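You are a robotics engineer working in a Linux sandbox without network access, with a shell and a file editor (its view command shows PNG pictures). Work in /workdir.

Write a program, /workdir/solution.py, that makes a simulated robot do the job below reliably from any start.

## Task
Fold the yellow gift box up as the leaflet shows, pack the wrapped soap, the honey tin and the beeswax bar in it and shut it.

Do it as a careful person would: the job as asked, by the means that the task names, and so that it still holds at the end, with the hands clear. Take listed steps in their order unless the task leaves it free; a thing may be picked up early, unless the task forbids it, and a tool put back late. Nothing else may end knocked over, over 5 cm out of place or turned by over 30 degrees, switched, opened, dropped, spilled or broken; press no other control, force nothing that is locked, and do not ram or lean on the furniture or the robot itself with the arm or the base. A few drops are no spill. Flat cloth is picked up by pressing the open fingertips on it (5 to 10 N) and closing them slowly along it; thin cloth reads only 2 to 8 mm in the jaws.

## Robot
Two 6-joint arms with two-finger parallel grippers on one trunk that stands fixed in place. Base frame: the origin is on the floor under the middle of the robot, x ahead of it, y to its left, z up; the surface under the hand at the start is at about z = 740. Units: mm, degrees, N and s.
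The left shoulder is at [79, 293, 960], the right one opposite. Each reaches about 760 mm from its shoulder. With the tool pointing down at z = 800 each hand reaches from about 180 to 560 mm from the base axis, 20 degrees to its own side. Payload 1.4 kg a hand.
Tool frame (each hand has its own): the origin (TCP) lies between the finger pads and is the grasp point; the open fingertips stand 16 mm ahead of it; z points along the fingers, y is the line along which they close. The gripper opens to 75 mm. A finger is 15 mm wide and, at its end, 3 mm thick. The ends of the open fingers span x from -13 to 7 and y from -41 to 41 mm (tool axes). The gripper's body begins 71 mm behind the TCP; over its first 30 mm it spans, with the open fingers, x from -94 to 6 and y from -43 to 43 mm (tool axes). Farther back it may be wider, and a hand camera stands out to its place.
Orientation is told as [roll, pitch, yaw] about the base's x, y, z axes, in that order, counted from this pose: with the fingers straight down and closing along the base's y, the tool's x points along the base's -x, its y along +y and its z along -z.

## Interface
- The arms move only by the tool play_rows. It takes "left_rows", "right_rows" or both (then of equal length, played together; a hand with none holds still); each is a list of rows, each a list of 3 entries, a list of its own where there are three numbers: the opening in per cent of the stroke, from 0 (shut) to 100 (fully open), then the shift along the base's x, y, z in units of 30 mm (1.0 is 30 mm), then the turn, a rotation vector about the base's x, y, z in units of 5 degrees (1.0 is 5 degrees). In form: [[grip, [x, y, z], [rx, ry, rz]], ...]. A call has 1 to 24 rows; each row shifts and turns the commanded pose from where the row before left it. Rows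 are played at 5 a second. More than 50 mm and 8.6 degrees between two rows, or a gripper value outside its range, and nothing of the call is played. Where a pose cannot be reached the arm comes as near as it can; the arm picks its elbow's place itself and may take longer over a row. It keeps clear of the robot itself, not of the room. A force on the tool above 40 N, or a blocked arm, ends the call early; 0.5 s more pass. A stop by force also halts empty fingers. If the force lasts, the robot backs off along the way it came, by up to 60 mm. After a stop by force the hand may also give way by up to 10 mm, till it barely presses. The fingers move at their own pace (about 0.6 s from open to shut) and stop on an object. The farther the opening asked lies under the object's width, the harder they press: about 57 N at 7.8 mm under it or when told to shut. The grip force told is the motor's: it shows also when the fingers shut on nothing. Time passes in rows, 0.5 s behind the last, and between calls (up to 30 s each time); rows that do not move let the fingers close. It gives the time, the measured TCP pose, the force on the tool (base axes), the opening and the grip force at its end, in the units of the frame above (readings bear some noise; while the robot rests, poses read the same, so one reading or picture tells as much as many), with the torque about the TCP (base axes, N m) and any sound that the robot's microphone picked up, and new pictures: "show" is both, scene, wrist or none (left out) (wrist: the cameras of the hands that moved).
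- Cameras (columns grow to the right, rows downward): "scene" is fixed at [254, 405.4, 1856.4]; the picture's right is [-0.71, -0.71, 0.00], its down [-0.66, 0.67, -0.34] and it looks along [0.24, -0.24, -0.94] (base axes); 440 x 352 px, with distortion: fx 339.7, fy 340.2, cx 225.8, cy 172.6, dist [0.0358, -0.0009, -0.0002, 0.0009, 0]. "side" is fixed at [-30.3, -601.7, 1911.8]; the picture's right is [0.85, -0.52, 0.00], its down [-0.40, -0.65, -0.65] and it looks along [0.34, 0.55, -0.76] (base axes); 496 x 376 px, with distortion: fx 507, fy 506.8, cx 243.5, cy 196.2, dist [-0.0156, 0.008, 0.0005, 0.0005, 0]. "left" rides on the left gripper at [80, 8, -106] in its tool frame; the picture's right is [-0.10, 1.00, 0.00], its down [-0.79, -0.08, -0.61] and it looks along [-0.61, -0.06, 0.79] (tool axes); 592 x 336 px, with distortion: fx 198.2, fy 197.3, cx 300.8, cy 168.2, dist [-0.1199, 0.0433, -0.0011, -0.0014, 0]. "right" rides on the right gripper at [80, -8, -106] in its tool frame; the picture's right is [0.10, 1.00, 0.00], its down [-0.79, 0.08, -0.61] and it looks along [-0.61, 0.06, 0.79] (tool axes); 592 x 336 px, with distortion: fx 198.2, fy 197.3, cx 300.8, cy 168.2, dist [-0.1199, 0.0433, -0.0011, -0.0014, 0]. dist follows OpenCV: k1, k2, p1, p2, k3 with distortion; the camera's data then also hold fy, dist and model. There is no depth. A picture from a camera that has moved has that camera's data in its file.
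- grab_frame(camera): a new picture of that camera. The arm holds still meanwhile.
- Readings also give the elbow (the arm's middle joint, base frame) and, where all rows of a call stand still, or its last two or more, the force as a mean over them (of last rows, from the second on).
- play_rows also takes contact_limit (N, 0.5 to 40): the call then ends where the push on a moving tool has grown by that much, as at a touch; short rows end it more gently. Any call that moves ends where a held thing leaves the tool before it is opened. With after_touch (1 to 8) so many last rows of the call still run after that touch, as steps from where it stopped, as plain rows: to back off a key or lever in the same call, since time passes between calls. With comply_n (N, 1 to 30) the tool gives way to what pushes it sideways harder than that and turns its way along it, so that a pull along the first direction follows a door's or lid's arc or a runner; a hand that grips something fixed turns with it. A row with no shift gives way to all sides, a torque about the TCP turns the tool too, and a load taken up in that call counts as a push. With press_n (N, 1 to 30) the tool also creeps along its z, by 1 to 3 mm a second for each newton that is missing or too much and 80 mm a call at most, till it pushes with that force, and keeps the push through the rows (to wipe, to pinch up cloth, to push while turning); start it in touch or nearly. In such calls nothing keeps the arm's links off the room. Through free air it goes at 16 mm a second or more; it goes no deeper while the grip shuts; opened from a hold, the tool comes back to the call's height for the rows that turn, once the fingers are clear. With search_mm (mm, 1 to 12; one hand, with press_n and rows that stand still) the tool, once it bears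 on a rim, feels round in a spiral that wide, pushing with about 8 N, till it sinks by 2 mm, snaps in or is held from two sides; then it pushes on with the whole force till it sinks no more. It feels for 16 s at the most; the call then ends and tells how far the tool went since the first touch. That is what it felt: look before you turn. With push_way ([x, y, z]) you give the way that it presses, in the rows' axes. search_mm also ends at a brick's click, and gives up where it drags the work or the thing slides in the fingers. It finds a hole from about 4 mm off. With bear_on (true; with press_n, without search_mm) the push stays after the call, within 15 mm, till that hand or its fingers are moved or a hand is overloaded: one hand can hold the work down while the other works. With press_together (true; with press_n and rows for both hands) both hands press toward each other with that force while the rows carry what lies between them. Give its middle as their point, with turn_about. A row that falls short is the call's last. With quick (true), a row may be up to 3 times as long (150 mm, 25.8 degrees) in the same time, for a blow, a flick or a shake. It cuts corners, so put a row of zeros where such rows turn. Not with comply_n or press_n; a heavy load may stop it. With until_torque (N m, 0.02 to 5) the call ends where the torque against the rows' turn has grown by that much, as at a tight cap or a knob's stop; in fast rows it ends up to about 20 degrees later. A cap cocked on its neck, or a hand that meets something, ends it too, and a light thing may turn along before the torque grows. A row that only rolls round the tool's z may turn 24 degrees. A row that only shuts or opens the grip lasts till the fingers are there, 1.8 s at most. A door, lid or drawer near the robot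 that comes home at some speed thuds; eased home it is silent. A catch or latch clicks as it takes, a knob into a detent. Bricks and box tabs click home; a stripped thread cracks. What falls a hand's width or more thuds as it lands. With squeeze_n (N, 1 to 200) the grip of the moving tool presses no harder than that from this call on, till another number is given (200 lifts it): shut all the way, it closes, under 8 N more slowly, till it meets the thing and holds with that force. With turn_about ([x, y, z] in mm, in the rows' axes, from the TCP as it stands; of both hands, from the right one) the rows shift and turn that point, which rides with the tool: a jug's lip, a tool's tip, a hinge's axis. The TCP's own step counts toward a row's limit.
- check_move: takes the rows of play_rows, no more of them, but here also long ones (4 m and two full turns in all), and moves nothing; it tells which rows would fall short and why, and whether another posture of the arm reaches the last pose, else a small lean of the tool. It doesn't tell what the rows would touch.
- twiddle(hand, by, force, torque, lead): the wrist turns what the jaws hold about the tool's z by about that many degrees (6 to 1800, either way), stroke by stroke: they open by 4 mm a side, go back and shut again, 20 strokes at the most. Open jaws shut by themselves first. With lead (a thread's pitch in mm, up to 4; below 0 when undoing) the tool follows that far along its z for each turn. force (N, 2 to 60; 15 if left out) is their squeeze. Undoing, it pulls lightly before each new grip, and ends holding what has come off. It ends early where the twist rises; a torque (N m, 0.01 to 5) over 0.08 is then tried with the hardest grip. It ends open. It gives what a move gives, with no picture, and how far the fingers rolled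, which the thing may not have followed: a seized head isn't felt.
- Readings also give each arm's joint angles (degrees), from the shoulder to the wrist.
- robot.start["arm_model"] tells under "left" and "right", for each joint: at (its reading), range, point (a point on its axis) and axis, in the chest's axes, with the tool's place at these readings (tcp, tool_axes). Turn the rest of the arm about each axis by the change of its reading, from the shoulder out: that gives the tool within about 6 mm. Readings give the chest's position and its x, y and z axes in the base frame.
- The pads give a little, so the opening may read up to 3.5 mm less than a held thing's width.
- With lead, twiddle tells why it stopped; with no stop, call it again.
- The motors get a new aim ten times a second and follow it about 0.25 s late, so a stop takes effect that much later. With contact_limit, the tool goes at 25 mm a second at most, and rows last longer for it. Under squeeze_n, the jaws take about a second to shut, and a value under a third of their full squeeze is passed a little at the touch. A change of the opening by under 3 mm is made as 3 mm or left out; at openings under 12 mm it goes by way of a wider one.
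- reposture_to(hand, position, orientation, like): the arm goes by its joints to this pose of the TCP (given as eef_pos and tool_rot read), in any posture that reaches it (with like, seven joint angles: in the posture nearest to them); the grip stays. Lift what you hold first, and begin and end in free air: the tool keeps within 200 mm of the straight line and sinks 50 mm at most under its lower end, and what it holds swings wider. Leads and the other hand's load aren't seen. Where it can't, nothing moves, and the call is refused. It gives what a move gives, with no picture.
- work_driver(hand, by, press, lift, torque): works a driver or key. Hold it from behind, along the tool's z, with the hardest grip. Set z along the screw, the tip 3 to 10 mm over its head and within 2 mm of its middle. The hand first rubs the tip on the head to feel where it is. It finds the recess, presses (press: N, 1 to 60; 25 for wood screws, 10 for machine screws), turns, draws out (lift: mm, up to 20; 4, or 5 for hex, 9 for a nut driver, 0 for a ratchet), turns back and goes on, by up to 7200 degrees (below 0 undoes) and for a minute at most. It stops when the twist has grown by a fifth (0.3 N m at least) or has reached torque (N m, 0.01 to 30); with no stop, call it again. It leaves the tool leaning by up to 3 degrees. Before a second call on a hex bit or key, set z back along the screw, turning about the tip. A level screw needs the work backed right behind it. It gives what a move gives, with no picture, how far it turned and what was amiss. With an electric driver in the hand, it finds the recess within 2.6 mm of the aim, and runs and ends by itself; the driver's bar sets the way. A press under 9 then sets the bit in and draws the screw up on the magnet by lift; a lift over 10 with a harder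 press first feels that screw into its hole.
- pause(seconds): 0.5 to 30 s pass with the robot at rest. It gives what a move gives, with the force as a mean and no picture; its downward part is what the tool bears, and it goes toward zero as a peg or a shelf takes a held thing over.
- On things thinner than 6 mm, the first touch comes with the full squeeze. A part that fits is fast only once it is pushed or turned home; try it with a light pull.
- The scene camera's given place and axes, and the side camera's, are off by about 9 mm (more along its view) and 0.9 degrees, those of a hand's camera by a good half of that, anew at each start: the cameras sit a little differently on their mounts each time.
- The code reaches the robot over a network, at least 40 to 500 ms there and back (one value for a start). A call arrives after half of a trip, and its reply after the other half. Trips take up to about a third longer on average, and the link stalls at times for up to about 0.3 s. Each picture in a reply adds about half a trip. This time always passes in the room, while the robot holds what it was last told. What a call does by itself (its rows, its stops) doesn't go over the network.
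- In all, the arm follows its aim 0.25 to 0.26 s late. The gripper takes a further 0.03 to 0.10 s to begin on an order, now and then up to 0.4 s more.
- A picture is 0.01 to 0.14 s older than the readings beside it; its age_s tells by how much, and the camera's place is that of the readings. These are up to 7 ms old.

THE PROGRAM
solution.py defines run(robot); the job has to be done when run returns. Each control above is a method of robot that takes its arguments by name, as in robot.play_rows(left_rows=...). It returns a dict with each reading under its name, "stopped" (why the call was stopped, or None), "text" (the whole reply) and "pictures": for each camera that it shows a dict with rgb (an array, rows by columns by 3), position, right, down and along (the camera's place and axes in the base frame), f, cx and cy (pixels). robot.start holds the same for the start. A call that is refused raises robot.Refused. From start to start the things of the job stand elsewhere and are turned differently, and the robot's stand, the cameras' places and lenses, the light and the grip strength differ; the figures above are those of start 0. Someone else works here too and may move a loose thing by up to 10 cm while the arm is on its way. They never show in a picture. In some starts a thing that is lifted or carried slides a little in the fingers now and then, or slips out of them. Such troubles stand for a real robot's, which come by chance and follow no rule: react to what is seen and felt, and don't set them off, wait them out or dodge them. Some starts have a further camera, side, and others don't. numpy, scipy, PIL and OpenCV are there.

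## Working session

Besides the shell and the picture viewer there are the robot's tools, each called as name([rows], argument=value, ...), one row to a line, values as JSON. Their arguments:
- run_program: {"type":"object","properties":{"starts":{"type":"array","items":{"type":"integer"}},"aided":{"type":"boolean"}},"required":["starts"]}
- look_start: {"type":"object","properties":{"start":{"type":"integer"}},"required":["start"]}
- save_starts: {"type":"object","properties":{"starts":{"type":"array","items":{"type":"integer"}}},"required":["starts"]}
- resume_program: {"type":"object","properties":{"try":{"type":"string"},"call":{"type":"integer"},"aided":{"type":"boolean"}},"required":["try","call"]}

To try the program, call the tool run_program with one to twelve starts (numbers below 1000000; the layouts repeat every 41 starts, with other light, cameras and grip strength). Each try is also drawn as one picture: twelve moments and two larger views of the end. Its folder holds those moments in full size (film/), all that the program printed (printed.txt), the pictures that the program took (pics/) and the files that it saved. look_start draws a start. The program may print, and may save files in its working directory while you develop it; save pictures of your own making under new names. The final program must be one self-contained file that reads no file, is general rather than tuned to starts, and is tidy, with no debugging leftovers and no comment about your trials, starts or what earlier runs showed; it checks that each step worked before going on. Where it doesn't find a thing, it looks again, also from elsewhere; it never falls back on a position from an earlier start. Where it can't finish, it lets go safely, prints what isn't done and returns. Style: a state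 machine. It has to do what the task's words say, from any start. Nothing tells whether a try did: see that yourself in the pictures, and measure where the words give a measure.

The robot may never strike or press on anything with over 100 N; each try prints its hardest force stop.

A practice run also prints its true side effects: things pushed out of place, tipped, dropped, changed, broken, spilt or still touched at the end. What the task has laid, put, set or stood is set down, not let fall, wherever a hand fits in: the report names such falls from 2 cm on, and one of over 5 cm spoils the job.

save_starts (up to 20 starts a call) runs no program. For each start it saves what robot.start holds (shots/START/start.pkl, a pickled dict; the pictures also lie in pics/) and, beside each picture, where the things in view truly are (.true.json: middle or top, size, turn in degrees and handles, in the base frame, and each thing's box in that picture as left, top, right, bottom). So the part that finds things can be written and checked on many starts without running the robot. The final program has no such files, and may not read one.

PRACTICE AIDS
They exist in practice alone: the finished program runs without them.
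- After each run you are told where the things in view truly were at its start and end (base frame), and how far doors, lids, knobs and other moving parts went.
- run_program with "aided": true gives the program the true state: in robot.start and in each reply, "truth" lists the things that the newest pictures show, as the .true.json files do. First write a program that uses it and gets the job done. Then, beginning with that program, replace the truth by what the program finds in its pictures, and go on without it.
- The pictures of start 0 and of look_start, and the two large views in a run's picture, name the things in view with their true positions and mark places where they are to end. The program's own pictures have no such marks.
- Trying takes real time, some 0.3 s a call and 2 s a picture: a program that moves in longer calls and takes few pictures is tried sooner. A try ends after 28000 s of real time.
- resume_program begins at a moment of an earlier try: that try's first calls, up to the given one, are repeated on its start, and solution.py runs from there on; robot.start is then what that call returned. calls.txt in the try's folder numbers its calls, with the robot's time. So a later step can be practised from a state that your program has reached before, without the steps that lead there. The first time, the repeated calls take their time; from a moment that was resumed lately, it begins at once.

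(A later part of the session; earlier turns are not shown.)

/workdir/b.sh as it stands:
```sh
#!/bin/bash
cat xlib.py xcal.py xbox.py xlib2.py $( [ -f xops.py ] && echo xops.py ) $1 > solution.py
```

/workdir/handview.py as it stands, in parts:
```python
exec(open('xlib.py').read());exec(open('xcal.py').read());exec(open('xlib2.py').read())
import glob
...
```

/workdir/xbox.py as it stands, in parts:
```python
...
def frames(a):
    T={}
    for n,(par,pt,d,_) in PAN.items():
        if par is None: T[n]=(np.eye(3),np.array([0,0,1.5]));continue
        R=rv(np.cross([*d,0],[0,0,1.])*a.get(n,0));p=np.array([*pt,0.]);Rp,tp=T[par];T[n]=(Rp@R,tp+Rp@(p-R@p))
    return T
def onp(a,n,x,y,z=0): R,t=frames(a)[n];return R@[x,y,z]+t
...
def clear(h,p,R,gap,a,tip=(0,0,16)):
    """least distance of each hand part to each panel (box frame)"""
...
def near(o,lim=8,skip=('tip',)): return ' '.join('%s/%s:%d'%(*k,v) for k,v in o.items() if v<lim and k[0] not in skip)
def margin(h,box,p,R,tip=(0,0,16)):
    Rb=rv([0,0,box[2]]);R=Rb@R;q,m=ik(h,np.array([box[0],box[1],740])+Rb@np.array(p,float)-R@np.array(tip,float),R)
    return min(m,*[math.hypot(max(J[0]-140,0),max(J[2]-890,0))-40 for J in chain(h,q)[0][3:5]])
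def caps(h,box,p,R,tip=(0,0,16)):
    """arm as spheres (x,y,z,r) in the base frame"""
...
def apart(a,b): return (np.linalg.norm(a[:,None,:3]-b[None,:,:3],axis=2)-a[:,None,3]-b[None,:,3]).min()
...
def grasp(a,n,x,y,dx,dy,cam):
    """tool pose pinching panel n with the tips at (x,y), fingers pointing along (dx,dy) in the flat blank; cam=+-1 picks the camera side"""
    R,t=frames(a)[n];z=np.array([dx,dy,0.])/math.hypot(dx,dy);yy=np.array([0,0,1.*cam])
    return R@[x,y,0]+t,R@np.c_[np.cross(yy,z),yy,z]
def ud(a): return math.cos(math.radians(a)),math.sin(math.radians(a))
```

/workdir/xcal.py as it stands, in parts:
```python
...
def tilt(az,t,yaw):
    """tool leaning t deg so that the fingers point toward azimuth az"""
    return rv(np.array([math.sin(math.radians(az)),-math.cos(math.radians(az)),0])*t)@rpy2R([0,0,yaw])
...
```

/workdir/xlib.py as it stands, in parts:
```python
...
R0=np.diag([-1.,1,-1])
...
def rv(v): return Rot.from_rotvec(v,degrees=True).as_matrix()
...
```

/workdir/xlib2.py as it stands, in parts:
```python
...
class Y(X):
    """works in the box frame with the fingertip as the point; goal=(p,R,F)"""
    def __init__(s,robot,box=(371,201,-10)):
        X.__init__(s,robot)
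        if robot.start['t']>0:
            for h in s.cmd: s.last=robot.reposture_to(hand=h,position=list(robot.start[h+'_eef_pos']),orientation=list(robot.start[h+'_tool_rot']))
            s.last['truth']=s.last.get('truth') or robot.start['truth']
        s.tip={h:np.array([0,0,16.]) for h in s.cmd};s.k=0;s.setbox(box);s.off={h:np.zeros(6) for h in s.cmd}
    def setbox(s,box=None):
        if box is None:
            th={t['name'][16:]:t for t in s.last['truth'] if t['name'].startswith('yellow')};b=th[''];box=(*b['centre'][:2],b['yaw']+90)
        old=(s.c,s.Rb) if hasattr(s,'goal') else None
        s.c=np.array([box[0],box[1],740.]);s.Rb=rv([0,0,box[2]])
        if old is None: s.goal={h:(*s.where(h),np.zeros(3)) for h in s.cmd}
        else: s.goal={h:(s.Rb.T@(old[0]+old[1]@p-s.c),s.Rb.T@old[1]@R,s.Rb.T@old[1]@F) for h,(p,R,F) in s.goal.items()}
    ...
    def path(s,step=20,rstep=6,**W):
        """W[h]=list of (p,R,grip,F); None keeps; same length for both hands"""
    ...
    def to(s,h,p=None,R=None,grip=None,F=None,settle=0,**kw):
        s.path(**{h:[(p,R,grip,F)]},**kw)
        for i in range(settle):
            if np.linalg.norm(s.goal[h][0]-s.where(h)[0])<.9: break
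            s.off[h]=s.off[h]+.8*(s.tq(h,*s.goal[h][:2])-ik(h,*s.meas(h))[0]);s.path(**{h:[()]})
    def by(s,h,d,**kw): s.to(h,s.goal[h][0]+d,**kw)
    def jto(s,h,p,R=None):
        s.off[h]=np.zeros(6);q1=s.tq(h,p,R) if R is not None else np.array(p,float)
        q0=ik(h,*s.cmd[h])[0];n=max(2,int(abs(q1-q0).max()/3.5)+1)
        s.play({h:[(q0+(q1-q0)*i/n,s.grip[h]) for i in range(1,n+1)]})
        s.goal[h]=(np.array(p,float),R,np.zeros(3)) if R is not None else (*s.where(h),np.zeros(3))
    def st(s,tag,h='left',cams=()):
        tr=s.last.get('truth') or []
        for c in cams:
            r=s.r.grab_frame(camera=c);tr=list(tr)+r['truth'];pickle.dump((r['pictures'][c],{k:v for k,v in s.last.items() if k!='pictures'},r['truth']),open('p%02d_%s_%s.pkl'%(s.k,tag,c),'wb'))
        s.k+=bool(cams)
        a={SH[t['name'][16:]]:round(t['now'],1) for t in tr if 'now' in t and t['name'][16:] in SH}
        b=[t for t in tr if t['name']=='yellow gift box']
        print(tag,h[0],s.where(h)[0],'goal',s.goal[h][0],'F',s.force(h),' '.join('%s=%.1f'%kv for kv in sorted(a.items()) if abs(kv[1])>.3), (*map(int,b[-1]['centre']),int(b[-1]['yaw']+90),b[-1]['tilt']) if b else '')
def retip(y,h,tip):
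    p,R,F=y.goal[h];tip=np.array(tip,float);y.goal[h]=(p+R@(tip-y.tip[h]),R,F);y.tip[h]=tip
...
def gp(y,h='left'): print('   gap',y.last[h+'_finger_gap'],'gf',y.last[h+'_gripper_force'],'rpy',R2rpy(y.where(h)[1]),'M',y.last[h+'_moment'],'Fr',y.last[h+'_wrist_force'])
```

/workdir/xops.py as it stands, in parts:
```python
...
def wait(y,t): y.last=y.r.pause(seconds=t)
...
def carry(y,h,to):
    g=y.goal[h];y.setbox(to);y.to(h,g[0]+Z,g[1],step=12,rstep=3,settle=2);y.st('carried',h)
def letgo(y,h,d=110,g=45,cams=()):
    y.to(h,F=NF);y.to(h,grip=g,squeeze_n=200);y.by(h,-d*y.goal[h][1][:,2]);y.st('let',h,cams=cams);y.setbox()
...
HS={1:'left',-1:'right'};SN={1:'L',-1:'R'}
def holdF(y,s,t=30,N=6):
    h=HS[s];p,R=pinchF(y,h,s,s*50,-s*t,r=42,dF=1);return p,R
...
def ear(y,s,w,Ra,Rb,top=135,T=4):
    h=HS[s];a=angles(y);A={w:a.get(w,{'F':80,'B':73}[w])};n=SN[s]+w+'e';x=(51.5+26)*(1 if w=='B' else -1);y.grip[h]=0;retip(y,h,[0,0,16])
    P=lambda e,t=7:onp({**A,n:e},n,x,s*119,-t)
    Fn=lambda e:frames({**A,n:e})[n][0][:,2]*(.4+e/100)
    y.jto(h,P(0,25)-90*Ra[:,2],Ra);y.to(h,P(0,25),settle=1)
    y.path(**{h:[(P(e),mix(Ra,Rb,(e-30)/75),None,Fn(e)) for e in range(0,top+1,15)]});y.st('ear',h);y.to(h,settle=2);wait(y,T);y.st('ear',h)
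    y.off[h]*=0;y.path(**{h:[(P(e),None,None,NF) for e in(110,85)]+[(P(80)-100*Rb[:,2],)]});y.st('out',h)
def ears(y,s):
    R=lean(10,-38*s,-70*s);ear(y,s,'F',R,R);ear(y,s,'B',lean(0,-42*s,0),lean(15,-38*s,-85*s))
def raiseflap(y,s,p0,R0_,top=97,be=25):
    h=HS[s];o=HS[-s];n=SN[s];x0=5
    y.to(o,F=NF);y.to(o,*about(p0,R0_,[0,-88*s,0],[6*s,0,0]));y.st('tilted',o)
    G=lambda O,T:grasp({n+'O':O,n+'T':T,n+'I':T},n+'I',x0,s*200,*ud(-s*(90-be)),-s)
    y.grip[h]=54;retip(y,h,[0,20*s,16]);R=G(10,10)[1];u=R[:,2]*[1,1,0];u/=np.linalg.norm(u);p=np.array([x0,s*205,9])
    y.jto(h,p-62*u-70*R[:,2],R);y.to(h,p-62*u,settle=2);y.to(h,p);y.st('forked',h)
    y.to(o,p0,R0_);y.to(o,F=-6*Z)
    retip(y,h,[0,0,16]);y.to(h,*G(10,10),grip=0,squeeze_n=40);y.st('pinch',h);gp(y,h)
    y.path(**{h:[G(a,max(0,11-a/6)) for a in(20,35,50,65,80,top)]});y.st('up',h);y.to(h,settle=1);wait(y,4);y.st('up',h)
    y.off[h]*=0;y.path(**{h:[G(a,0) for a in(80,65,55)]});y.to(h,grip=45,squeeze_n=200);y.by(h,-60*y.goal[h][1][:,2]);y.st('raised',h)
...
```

```bash
cd /workdir; head -9 runs/025_start0/printed.txt | cut -c1-200; python3 mont.py 'p0*' -c 3 -s 1 -r 025; sed -n 104,175p runs/025_start0/calls.txt | awk '{printf "%s:%s%s ",$1,$2,substr($4,1,2)}'
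```

```text
pinched l [-57.3  29.7  39.6] goal [-56.7  30.   41.2] F [ 0.4 -0.1 -1.7] B=71.8 F=82.3 LBe=-0.7 LFe=-1.3 LT=1.2 LW=1.3 Lid=1.0 RFe=-1.4 (431, 294, 741, -30, 0)
   gap 2.2 gf 35.6 rpy [-7.4  0.3 90. ] M [0.0, 0.0, -0.02] Fr [0.4, -0.3, -0.2]
carried l [-57.2  30.4  41.8] goal [-56.7  30.   42.2] F [ 0.5 -0.9 -1.7] B=66.1 F=81.5 LBe=-0.7 LFe=-1.3 LI=1.0 LT=1.0 LW=1.2 RFe=-1.4 (400, 190, 743, -15, 1)
let l [-73.5  28.6 148.3] goal [-71.1  30.  151.2] F [-0.2 -0.1  0.7] B=66.2 F=79.7 LBe=-0.7 LFe=-1.3 LT=1.0 LW=1.2 RFe=-1.4 RW=6.4 (400, 190, 741, -15, 0)
parked l [-133.   108.5  249.8] goal [-132.8  109.3  250. ] F [-0.   0.2  0.5] B=66.2 F=79.7 LBe=-0.7 LFe=-1.3 LI=1.0 LT=1.0 LW=1.2 (400, 190, 741, -15, 0)
pinched r [-57.7 -49.3  44.2] goal [-58.3 -50.   42.9] F [-0.   0.4 -0.6] B=66.1 F=80.7 LFe=-1.3 RFe=-1.3 RW=6.4 (401, 190, 742, -15, 0)
   gap 2.5 gf 38.1 rpy [-11.  -29.8  95.7] M [0.01, 0.0, 0.06] Fr [-1.6, -2.3, 0.0]
carried r [-56.7 -48.8  45. ] goal [-58.3 -50.   43.9] F [-0.7 -1.6  0.7] B=65.9 F=80.5 LFe=-1.3 RFe=-1.3 RO=0.5 RW=6.4 (400, 173, 742, 11, 0)
ear l [-32.2  65.3  27.2] goal [-27.1  65.7  31.9] F [-0.1 -2.2 -1.9] B=65.6 F=80.2 LBe=-0.7 LFe=139.9 LI=1.0 LT=1.0 RFe=-1.3 RO=0.4 (405, 168, 741, 8, 0)
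104:182.7re 105:183.6re 106:189.2pl 107:191.9pl 108:193.8pl 109:197.3pl 110:198.8pl 111:199.8pl 112:201.1pl 113:202.8pl 114:205.7pl 115:206.6pl 116:207.5pl 117:208.4pl 118:209.5pl 119:211.4pl 120:216.9pl 121:217.8pl 122:222.7pl 123:224.2pl 124:225.1pl 125:226.0pl 126:227.3pl 127:229.0pl 128:231.6pl 129:232.5pl 130:233.4pl 131:234.7pl 132:240.2pl 133:241.1pl 134:242.8pl 135:243.7pl 136:246.4pl 137:247.3pl 138:248.2pl 139:249.2pl 140:253.9pa 141:256.4pl 142:260.8pl 143:262.7pl 144:263.6pl 145:269.2pl 146:270.1pl 147:271.0pl 148:271.9pl 149:272.8pl 150:277.5pa 151:279.8pl 152:280.0gr 153:281.4pl 154:282.5pl 155:285.8pl 156:287.3pl 157:288.2pl 158:289.1pl 159:290.7pl 160:291.8pl 161:293.1pl 162:294.1pl 163:297.4pl 164:298.3pl 165:299.3pl 166:303.9pa 167:306.3pl 168:307.4pl 169:308.7pl 170:310.0pl 171:311.1pl 172:313.0pl 173:313.2gr 174:313.5gr 
```

View /workdir/runs/025_start0/film.png

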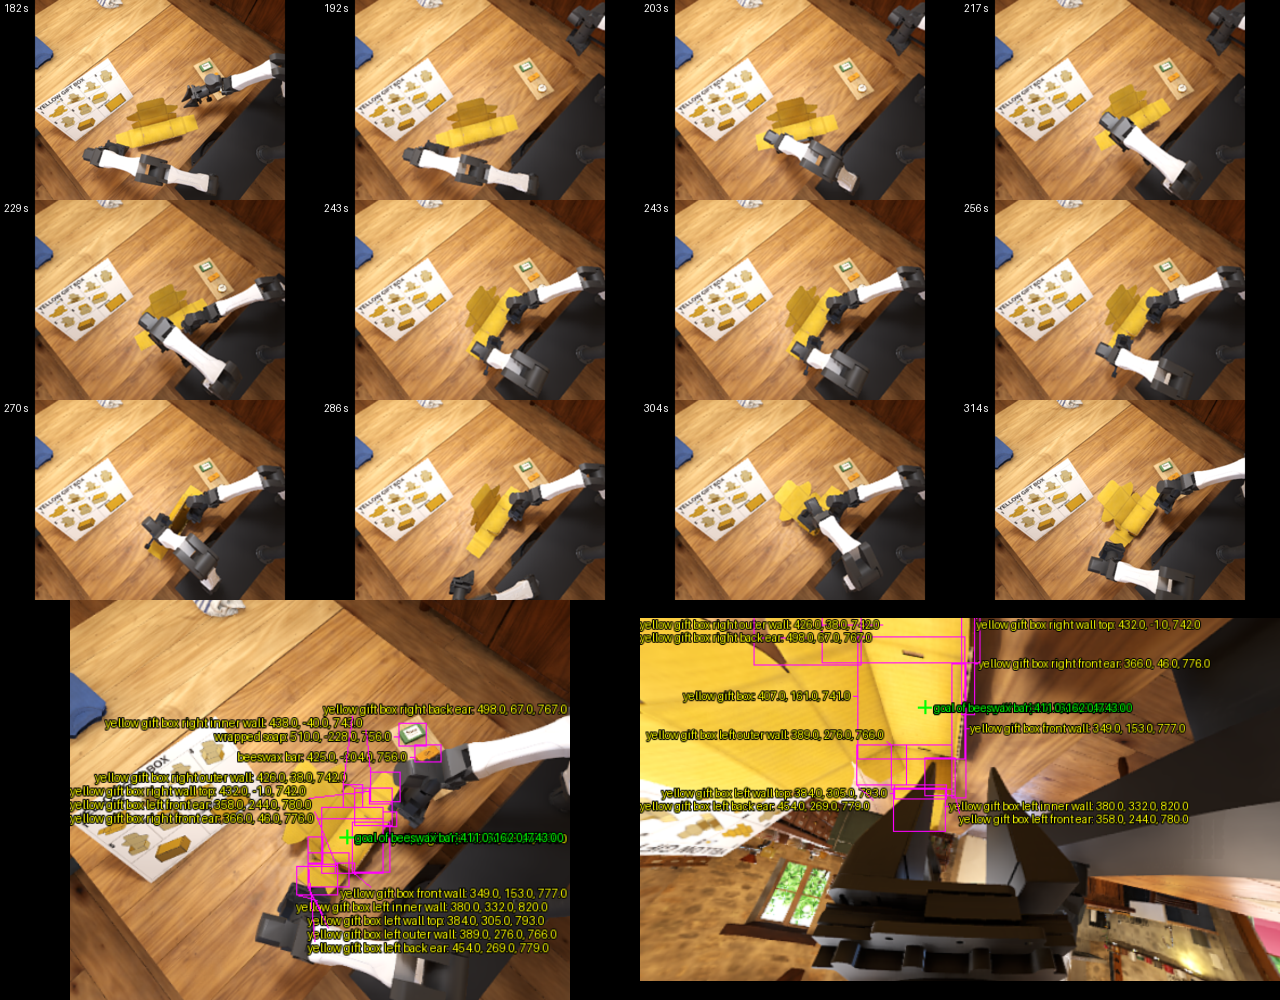

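```bash
cd /workdir
cat >> xops.py <<'E'
def roll(y,s,O0,be=22,x0=8,sq=30):
    h=HS[s];n=SN[s];gap=62;y.grip[h]=gap/.75;retip(y,h,[0,-s*(gap/2+2),16])
    R=lambda t:rv([-s*t,0,0])@tilt(0,be,0)
    A=lambda O,T:{n+'O':O,n+'T':T,n+'I':T}
    P=lambda O,T,t=4,r=48:onp(A(O,T),n+'I',x0,s*(168.1+r),-t)
    Fn=lambda O,T:frames(A(O,T))[n+'I'][0][:,2]*1.0
    y.jto(h,P(O0,0,22)-80*R(45)[:,2],R(45));y.to(h,P(O0,0,22),settle=1)
    y.path(**{h:[(P(O,T),R(t),None,Fn(O,T)) for O,T,t in((O0,0,45),(60,4,35),(80,8,15),(87,18,5))]});y.st('r1',h)
    y.path(**{h:[(P(O,T),R(t),None,Fn(O,T)) for O,T,t in((88,28,0),(88,37,0),(88,46,0))]});y.st('r2',h,cams=[h])
    retip(y,h,[0,0,16]);yc=lambda g:[x0,s*(92-g/2)]
    y.to(h,[*yc(gap),55],F=-1*Z);y.st('r3',h)
    y.to(h,[*yc(gap),35]);y.st('r4',h,cams=[h])
    y.to(h,[*yc(40),28],grip=40/.75,F=NF);y.st('r5',h);gp(y,h)
    y.to(h,[*yc(22),22],grip=22/.75);y.st('r6',h);gp(y,h)
    y.to(h,[x0,s*85,20],grip=0,squeeze_n=sq);y.st('r7',h);gp(y,h);wait(y,2)
    y.to(h,grip=40,squeeze_n=200);y.st('r8',h);y.by(h,-90*R(0)[:,2]);y.st('r9',h,cams=[h])
E
cat > e12.py <<'E'
def run(robot):
    y=Y(robot);y.setbox()
    p0,R0_=holdF(y,-1);y.to('right',F=-8*Z)
    roll(y,1,42)
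    letgo(y,'right');y.st('end',cams=['left','right'])
E
./b.sh e12.py
```

```text
(no output)
```

resume_program(try="025_start0", call=174, aided=true)

```text
start 0: the program ran to its end; ended at 350 s after 29 calls; force stops 0; side effects: none; picture: runs/026_start0/film.png
truly, at the start (base frame, mm): yellow gift box middle [371.0, 201.0, 741.0], turned -100.0 degrees; wrapped soap middle [510.0, -228.0, 756.0], turned -108.0 degrees; yellow gift box inside top [375.0, 200.0, 743.0], turned -100.0 degrees; honey tin middle [338.0, -181.0, 757.0], turned -105.0 degrees; beeswax bar middle [425.0, -204.0, 756.0], turned -101.0 degrees; goods board middle [425.0, -204.0, 744.0], turned -105.0 degrees; yellow gift box front wall middle [284.0, 216.0, 741.0], turned to 0.0 degrees (shut 90.0, open 0.0); yellow gift box back wall middle [458.0, 186.0, 741.0], turned to -0.0 degrees (shut 90.0, open 0.0); yellow gift box right outer wall middle [349.0, 78.0, 741.0], turned to -0.0 degrees (shut 90.0, open 0.0); yellow gift box right front ear middle [267.0, 110.0, 741.0], turned to -0.0 degrees (shut 90.0, open 0.0); yellow gift box right back ear middle [437.0, 80.0, 741.0], turned to 0.0 degrees (shut 90.0, open 0.0); yellow gift box left front ear middle [304.0, 322.0, 741.0], turned to -0.0 degrees (shut 90.0, open 0.0); yellow gift box left outer wall middle [392.0, 324.0, 741.0], turned to -0.0 degrees (shut 90.0, open 0.0); yellow gift box right wall top middle [342.0, 39.0, 741.0], turned to 0.0 degrees (shut 90.0, open 0.0); yellow gift box left back ear middle [474.0, 292.0, 741.0], turned to 0.0 degrees (shut 90.0, open 0.0); yellow gift box left wall top middle [399.0, 363.0, 741.0], turned to 0.0 degrees (shut 90.0, open 0.0)
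truly, at the end (base frame, mm): yellow gift box middle [410.0, 161.0, 741.0], turned -81.0 degrees; wrapped soap middle [510.0, -228.0, 756.0], turned -108.0 degrees; yellow gift box inside top [414.0, 162.0, 743.0], turned -81.0 degrees; honey tin middle [338.0, -181.0, 757.0], turned -105.0 degrees; beeswax bar middle [425.0, -204.0, 756.0], turned -101.0 degrees; yellow gift box left inner wall middle [395.0, 264.0, 817.0], turned to 63.0 degrees (shut 90.0, open 0.0); yellow gift box left front ear middle [362.0, 244.0, 780.0], turned to 79.4 degrees (shut 90.0, open 0.0); yellow gift box left wall top middle [390.0, 296.0, 799.0], turned to 44.3 degrees (shut 90.0, open 0.0); yellow gift box left outer wall middle [394.0, 273.0, 769.0], turned to 48.0 degrees (shut 90.0, open 0.0); yellow gift box right front ear middle [369.0, 46.0, 776.0], turned to -1.3 degrees (shut 90.0, open 0.0); yellow gift box front wall middle [353.0, 152.0, 777.0], turned to 79.9 degrees (shut 90.0, open 0.0); yellow gift box left back ear middle [456.0, 267.0, 780.0], turned to 56.4 degrees (shut 90.0, open 0.0); yellow gift box back wall middle [486.0, 172.0, 768.0], turned to 47.3 degrees (shut 90.0, open 0.0); yellow gift box left lid wing middle [524.0, 283.0, 835.0], turned to 11.1 degrees (shut 90.0, open 0.0); yellow gift box right outer wall middle [429.0, 37.0, 742.0], turned to 0.3 degrees (shut 90.0, open 0.0); yellow gift box right wall top middle [435.0, -2.0, 742.0], turned to 1.0 degrees (shut 90.0, open 0.0)
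truly, parts that move: yellow gift box front wall turns from 90 (shut) to 0 (open) degrees: 0 at the start, 0 to 92 on the way, 79.9 at the end; yellow gift box back wall turns from 90 (shut) to 0 (open) degrees: -0 at the start, -0 to 113.8 on the way, 47.3 at the end; yellow gift box right outer wall turns from 90 (shut) to 0 (open) degrees: -0 at the start, -0 to 2.6 on the way, 0.3 at the end; yellow gift box right front ear turns from 90 (shut) to 0 (open) degrees: -0 at the start, -1.4 to -0 on the way, -1.3 at the end; yellow gift box right back ear turns from 90 (shut) to 0 (open) degrees: 0 at the start, -0.8 to 0 on the way, -0.7 at the end; yellow gift box left front ear turns from 90 (shut) to 0 (open) degrees: -0 at the start, -1.3 to 139.9 on the way, 79.4 at the end; yellow gift box left outer wall turns from 90 (shut) to 0 (open) degrees: -0 at the start, -1.3 to 90.7 on the way, 48 at the end; yellow gift box right wall top turns from 90 (shut) to 0 (open) degrees: 0 at the start, 0 to 1 on the way, 1 at the end
pinched r [-56.1 -47.9  44.8] goal [-58.1 -50.   43. ] F [ 0.1  0.2 -0.6] B=47.0 F=80.3 LFe=79.4 LI=1.3 LO=41.1 LT=2.2 RBe=-0.7 RFe=-1.3 RT=1.0 (410, 162, 742, 9, 0)
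   gap 2.5 gf 34.6 rpy [-10.9 -29.8  95.5] M [0.05, -0.01, -0.02] Fr [-1.3, -1.6, -0.3]
r1 l [  8.3  70.5 119.1] goal [  8.   67.6 123.4] F [-0.7 -1.2  0.1] F=80.5 LBe=90.0 LFe=90.1 LI=11.2 LO=90.4 LT=14.2 LW=11.1 RBe=-0.7 RFe=-1.3 RT=1.0 (410, 162, 741, 9, 0)
r2 l [ 8.7 42.2 83.3] goal [ 8.  38.2 83.4] F [ 1.3 -1.9 -5. ] B=46.5 F=80.5 LBe=90.5 LFe=92.3 LI=13.2 LO=90.7 LT=72.1 LW=11.1 RFe=-1.3 RT=1.0 (410, 162, 741, 9, 0)
r3 l [10.9 60.7 56.8] goal [ 8. 61. 55.] F [ 0.9 -0.8 -4.4] B=46.5 F=80.6 LBe=90.0 LFe=91.9 LI=36.1 LO=90.3 LT=77.7 LW=11.1 RFe=-1.3 RT=1.0 (410, 162, 741, 9, 0)
r4 l [10.6 59.  36.4] goal [ 8. 61. 35.] F [ 0.7 -0.5 -3.9] B=46.5 F=80.6 LBe=89.2 LFe=90.6 LI=49.2 LO=89.6 LT=79.6 LW=11.1 RFe=-1.3 RT=1.0 (410, 162, 741, 9, 0)
r5 l [12.  70.9 31.2] goal [ 8. 72. 28.] F [ 1.1 -0.9 -4.5] B=46.6 F=80.7 LBe=89.0 LFe=90.8 LI=69.1 LO=89.4 LT=80.6 LW=11.1 RFe=-1.3 RT=1.0 (410, 161, 741, 9, 0)
   gap 37.8 gf 1.3 rpy [  0.2 -22.9   0.1] M [-0.05, 0.02, -0.01] Fr [-0.2, 0.3, 3.3]
r6 l [13.4 79.5 27.5] goal [ 8. 81. 22.] F [ 2.1 -1.3 -7.1] B=46.6 F=80.7 LBe=89.4 LFe=91.5 LI=88.1 LO=89.9 LT=80.1 LW=11.1 RFe=-1.3 RT=1.0 (410, 161, 741, 9, 0)
   gap 20.1 gf 2.6 rpy [  0.4 -23.1  -0.2] M [-0.03, 0.13, 0.04] Fr [1.0, -0.1, 4.4]
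r7 l [13.4 84.5 26.8] goal [ 8. 85. 20.] F [ 2.7 -1.5 -8.6] B=46.6 F=80.5 LBe=89.5 LFe=89.5 LI=111.3 LO=90.0 LT=68.8 LW=11.1 RFe=-1.3 RT=1.0 (410, 160, 741, 8, 0)
   gap 8.7 gf 33.4 rpy [  0.4 -23.1  -0.2] M [0.01, 0.09, 0.0] Fr [-0.8, -1.2, 6.3]
r8 l [11.1 81.7 22.9] goal [ 8. 85. 20.] F [ 2.  -0.6 -5.7] B=46.6 F=80.5 LBe=88.9 LFe=89.3 LI=99.1 LO=89.2 LT=67.5 LW=11.1 RFe=-1.3 RT=1.0 (410, 160, 741, 8, 0)
r9 l [-28.   85.2  99.4] goal [-25.7  85.  103.4] F [-0.  -0.3  0.6] B=47.3 F=80.5 LBe=56.7 LFe=79.4 LI=63.0 LO=48.4 LT=44.4 RBe=-0.7 RFe=-1.3 RT=1.0 (410, 161, 742, 9, 0)
let r [-72.5 -99.9 136. ] goal [ -73.2 -105.   137. ] F [-0.4 -0.8  1.2] B=47.3 F=79.9 LBe=56.4 LFe=79.4 LI=63.0 LO=48.0 LT=44.3 LW=11.1 RFe=-1.3 RT=1.0 (410, 161, 741, 9, 0)
end l [-30.9  85.5  99.5] goal [-28.7  85.5 103.4] F [-0.  -0.2  0.6] B=47.3 F=79.9 LBe=56.4 LFe=79.4 LI=63.0 LO=48.0 LT=44.3 LW=11.1 RFe=-1.3 RT=1.0 (410, 161, 741, 9, 0)
```

```bash
cd /workdir; cat > o1.py <<'E'
for f in('xlib','xcal','xbox'): exec(open(f+'.py').read())
SN={1:'L',-1:'R'};HS={1:'left',-1:'right'}
RE=lambda s,a,t:rv([0,0,s*a])@rv([-s*t,0,0])@R0
for s,b in((1,(400,170,10)),(-1,(400,170,10)),(-1,(420,295,-10))):
    g=grasp({'F':81},'F',-93,-s*50,*ud(s*30),-s);hh=HS[-s]
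    for w,t,a0,a1 in(('F',50,20,25),('B',55,5,35),('B',58,10,40)):
      for B in((62,75) if w=='B' else (70,)):
        A={'F':80,'B':B,SN[s]+'Fe':80};n=SN[s]+w+'e';x=(51.5+26)*(1 if w=='B' else -1)
        P=lambda e,t=7:onp({**A,n:e},n,x,s*121,-t);R=lambda e:RE(s,np.interp(e,[40,100],[a0,a1]),t)
        W=[(P(0,25)-90*R(0)[:,2],0)]+[(P(e),e) for e in(0,40,70,100,135)]
        print(s,w,t,a0,a1,B,[int(margin(HS[s],b,p,R(e))) for p,e in W],int(min(apart(caps(HS[s],b,p,R(e)),caps(hh,b,*g)) for p,e in W)),[near(clear(HS[s],p,R(e),0,{**A,n:e}),15,('tip','fing')) for p,e in W])
E
python3 o1.py
```

```text
1 F 50 20 25 70 [40, 34, 38, 38, 35, 31] 104 ['', '', '', '', '', '']
1 B 55 5 35 62 [16, 33, 33, 33, 36, 36] 91 ['', '', '', '', '', '']
1 B 55 5 35 75 [15, 33, 33, 33, 34, 34] 92 ['', '', '', '', '', 'body/LW:14']
1 B 58 10 40 62 [23, 30, 30, 31, 30, 30] 85 ['', '', '', '', '', '']
1 B 58 10 40 75 [22, 30, 30, 31, 28, 29] 86 ['', '', '', '', '', '']
-1 F 50 20 25 70 [40, 52, 52, 54, 56, 54] 104 ['', '', '', '', '', '']
-1 B 55 5 35 62 [25, 30, 37, 47, 47, 46] 91 ['', '', '', '', '', '']
-1 B 55 5 35 75 [27, 33, 37, 48, 47, 45] 92 ['', '', '', '', '', 'body/RW:14']
-1 B 58 10 40 62 [33, 37, 37, 49, 42, 41] 85 ['', '', '', '', '', '']
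-1 B 58 10 40 75 [33, 37, 37, 50, 42, 40] 86 ['', '', '', '', '', '']
-1 F 50 20 25 70 [30, 31, 33, 31, 29, 28] 104 ['', '', '', '', '', '']
-1 B 55 5 35 62 [52, 51, 50, 37, 24, 24] 91 ['', '', '', '', '', '']
-1 B 55 5 35 75 [52, 51, 50, 36, 24, 23] 92 ['', '', '', '', '', 'body/RW:14']
-1 B 58 10 40 62 [51, 46, 45, 32, 21, 20] 85 ['', '', '', '', '', '']
-1 B 58 10 40 75 [51, 46, 44, 32, 20, 20] 86 ['', '', '', '', '', '']
```

```bash
cd /workdir; python3 - <<'E'
s=open('xops.py').read()
i=s.index('def ears(');j=s.index('def raiseflap(')
s=s[:i]+'''RE=lambda s,a,t:rv([0,0,s*a])@rv([-s*t,0,0])@R0
def ears(y,s):
    ear(y,s,'F',RE(s,20,50),RE(s,25,50));ear(y,s,'B',RE(s,8,56),RE(s,40,56))
'''+s[j:]
s=s.replace("{'F':80,'B':73}[w]","{'F':80,'B':66}[w]").replace("n,x,s*119,-t)","n,x,s*121,-t)")
s=s.replace("y.path(**{h:[(P(e),None,None,NF) for e in(110,85)]+[(P(80)-100*Rb[:,2],)]})","y.path(**{h:[(P(e),None,None,NF) for e in(110,85)]+[(P(80)-70*Rb[:,2],)]})")
s=s.replace("y.jto(h,P(0,25)-90*Ra[:,2],Ra);y.to(h,P(0,25),settle=1)","y.jto(h,P(0,25)-80*Ra[:,2],Ra);y.to(h,P(0,25),settle=1)")
i=s.index("    y.to(h,[*yc(22),22]")
s=s[:i]+"    y.to(h,[*yc(26),24],grip=26/.75);y.st('r6',h);gp(y,h)\n"
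open('xops.py','w').write(s)
s=open('xlib2.py').read()
s=s.replace("""        if robot.start['t']>0:
""","""        s.S={}
        old=[v for k,v in STATES.items() if abs(k-robot.start['t'])<.05]
        if old: s.__dict__.update(old[0]);s.k=0;print('restored');return
        if robot.start['t']>0:
""")
s=s.replace("""    def st(s,tag,h='left',cams=()):
""","""    def st(s,tag,h='left',cams=()):
        s.S[s.last['t']]=pickle.loads(pickle.dumps({k:getattr(s,k) for k in('cmd','grip','off','goal','tip','c','Rb')}));pickle.dump(s.S,open('states.pkl','wb'));tag='%.1f_%s'%(s.last['t'],tag)
""")
open('xlib2.py','w').write(s)
E
cat > b.sh <<'E'
#!/bin/bash
# ./b.sh eN.py [run]   (run: embed that run's saved states so that a resume at a st() time needs no resync)
{ if [ -n "$2" ]; then echo "import base64,pickle;STATES=pickle.loads(base64.b64decode('$(base64 -w0 runs/$2*/states.pkl)'))"; else echo "STATES={}"; fi
cat xlib.py xcal.py xbox.py xlib2.py xops.py $1; } > solution.py
E
cat > e11.py <<'E'
def run(robot):
    y=Y(robot);y.setbox()
    p0,R0_=holdF(y,-1);carry(y,'right',(400,170,10));y.to('right',p0,F=-8*Z)
    ears(y,1)
    raiseflap(y,1,p0,R0_,top=92)
    roll(y,1,45)
    h='left';s=1
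    for g in(18,13):
        y.to(h,[8,92-g/2,24],grip=g/.75);y.st('g%d'%g,h);gp(y,h)
    y.to(h,F=-8*Z);y.st('down',h);gp(y,h)
    y.to(h,[8,85,24],grip=0,squeeze_n=6);y.st('sq',h);gp(y,h)
    y.to(h,F=-14*Z);y.st('down',h);gp(y,h)
    y.to(h,F=NF,grip=40,squeeze_n=200);y.st('r8',h);y.by(h,-90*y.goal[h][1][:,2]);y.st('r9',h,cams=[h])
E
./b.sh e11.py
```

```text
(no output)
```

resume_program(try="025_start0", call=120, aided=true)

```text
start 0: the program crashed; ended at 241 s after 15 calls; force stops 0; side effects: gift box front is still touched; picture: runs/027_start0/film.png
truly, at the start (base frame, mm): yellow gift box middle [371.0, 201.0, 741.0], turned -100.0 degrees; wrapped soap middle [510.0, -228.0, 756.0], turned -108.0 degrees; yellow gift box inside top [375.0, 200.0, 743.0], turned -100.0 degrees; honey tin middle [338.0, -181.0, 757.0], turned -105.0 degrees; beeswax bar middle [425.0, -204.0, 756.0], turned -101.0 degrees; goods board middle [425.0, -204.0, 744.0], turned -105.0 degrees; yellow gift box front wall middle [284.0, 216.0, 741.0], turned to 0.0 degrees (shut 90.0, open 0.0); yellow gift box back wall middle [458.0, 186.0, 741.0], turned to -0.0 degrees (shut 90.0, open 0.0); yellow gift box right outer wall middle [349.0, 78.0, 741.0], turned to -0.0 degrees (shut 90.0, open 0.0); yellow gift box right front ear middle [267.0, 110.0, 741.0], turned to -0.0 degrees (shut 90.0, open 0.0); yellow gift box right back ear middle [437.0, 80.0, 741.0], turned to 0.0 degrees (shut 90.0, open 0.0); yellow gift box left front ear middle [304.0, 322.0, 741.0], turned to -0.0 degrees (shut 90.0, open 0.0); yellow gift box left outer wall middle [392.0, 324.0, 741.0], turned to -0.0 degrees (shut 90.0, open 0.0); yellow gift box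 right wall top middle [342.0, 39.0, 741.0], turned to 0.0 degrees (shut 90.0, open 0.0); yellow gift box left back ear middle [474.0, 292.0, 741.0], turned to 0.0 degrees (shut 90.0, open 0.0); yellow gift box left wall top middle [399.0, 363.0, 741.0], turned to 0.0 degrees (shut 90.0, open 0.0)
truly, at the end (base frame, mm): yellow gift box middle [400.0, 171.0, 742.0], turned -80.0 degrees; wrapped soap middle [510.0, -228.0, 756.0], turned -108.0 degrees; yellow gift box inside top [404.0, 171.0, 743.0], turned -80.0 degrees; honey tin middle [338.0, -181.0, 757.0], turned -105.0 degrees; beeswax bar middle [425.0, -204.0, 756.0], turned -101.0 degrees; yellow gift box right front ear middle [362.0, 54.0, 776.0], turned to -1.3 degrees (shut 90.0, open 0.0); yellow gift box front wall middle [343.0, 160.0, 777.0], turned to 80.5 degrees (shut 90.0, open 0.0); yellow gift box left front ear middle [324.0, 266.0, 776.0], turned to -1.3 degrees (shut 90.0, open 0.0); yellow gift box right outer wall middle [422.0, 48.0, 742.0], turned to 0.6 degrees (shut 90.0, open 0.0); yellow gift box left wall top middle [370.0, 333.0, 742.0], turned to 1.0 degrees (shut 90.0, open 0.0); yellow gift box left inner wall middle [363.0, 371.0, 743.0], turned to 1.0 degrees (shut 90.0, open 0.0); yellow gift box left outer wall middle [377.0, 294.0, 742.0], turned to 0.1 degrees (shut 90.0, open 0.0); yellow gift box right back ear middle [484.0, 77.0, 773.0], turned to 0.0 degrees (shut 90.0, open 0.0); yellow gift box back wall middle [465.0, 183.0, 775.0], turned to 66.0 degrees (shut 90.0, open 0.0); yellow gift box right inner wall middle [437.0, -30.0, 743.0], turned to 0.0 degrees (shut 90.0, open 0.0); yellow gift box right lid wing middle [515.0, 86.0, 854.0], turned to 6.4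 degrees (shut 90.0, open 0.0)
truly, parts that move: yellow gift box front wall turns from 90 (shut) to 0 (open) degrees: 0 at the start, 0 to 82.7 on the way, 80.5 at the end; yellow gift box back wall turns from 90 (shut) to 0 (open) degrees: -0 at the start, -0 to 72.8 on the way, 66 at the end; yellow gift box right outer wall turns from 90 (shut) to 0 (open) degrees: -0 at the start, -0 to 0.7 on the way, 0.6 at the end; yellow gift box right front ear turns from 90 (shut) to 0 (open) degrees: -0 at the start, -1.4 to -0 on the way, -1.3 at the end; yellow gift box right back ear turns from 90 (shut) to 0 (open) degrees: 0 at the start, 0 to 0 on the way, 0 at the end; yellow gift box left front ear turns from 90 (shut) to 0 (open) degrees: -0 at the start, -1.3 to -0 on the way, -1.3 at the end; yellow gift box left outer wall turns from 90 (shut) to 0 (open) degrees: -0 at the start, -0 to 0.1 on the way, 0.1 at the end; yellow gift box right wall top turns from 90 (shut) to 0 (open) degrees: 0 at the start, 0 to 0 on the way, -0 at the end
229.7_pinched r [-58.4 -49.3  44.6] goal [-58.3 -50.   42.9] F [ 0.2  0.8 -1.3] B=66.1 F=80.6 LFe=-1.3 RFe=-1.3 RW=6.4 (400, 190, 742, -15, 0)
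   gap 2.5 gf 37.5 rpy [-10.9 -29.6  95.6] M [0.01, -0.02, 0.01] Fr [-1.3, -2.1, 0.3]
234.1_carried r [-57.6 -47.3  45.6] goal [-58.3 -50.   43.9] F [-0.3 -2.   0.3] B=66.0 F=80.6 LFe=-1.3 RFe=-1.3 RO=0.7 RW=6.4 (399, 174, 743, 11, 1)
TEXT ["left hand out of reach, approached as far as the arm can: row 2 (row 2: the arm would meet the robot's body; short by 9.0 mm and 0.0 degrees)"]
Traceback (most recent call last):
  File "solution.py", line 341, in run
    ears(y,1)
    ~~~~^^^^^
  File "solution.py", line 308, in ears
    ear(y,s,'F',RE(s,20,50),RE(s,25,50));ear(y,s,'B',RE(s,8,56),RE(s,40,56))
    ~~~^^^^^^^^^^^^^^^^^^^^^^^^^^^^^^^^^
  File "solution.py", line 303, in ear
    y.jto(h,P(0,25)-80*Ra[:,2],Ra);y.to(h,P(0,25),settle=1)
                                   ~~~~^^^^^^^^^^^^^^^^^^^^
  File "solution.py", line 234, in to
    s.off[h]=s.off[h]+.8*(s.tq(h,*s.goal[h][:2])-ik(h,*s.meas(h))[0]);s.path(**{h:[()]})
                                                                      ~~~~~~^^^^^^^^^^^^
  File "solution.py", line 229, in path
    s.play(Q,**kw)
    ~~~~~~^^^^^^^^
  File "solution.py", line 208, in play
    s.last=s.r.play_rows(**{h+'_rows':rows[h][i:i+24] for h in Q},**kw)
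           ~~~~~~~~~~~~~^^^^^^^^^^^^^^^^^^^^^^^^^^^^^^^^^^^^^^^^^^^^^^^
Refused: row 1 steps farther than a row can; nothing moved
```

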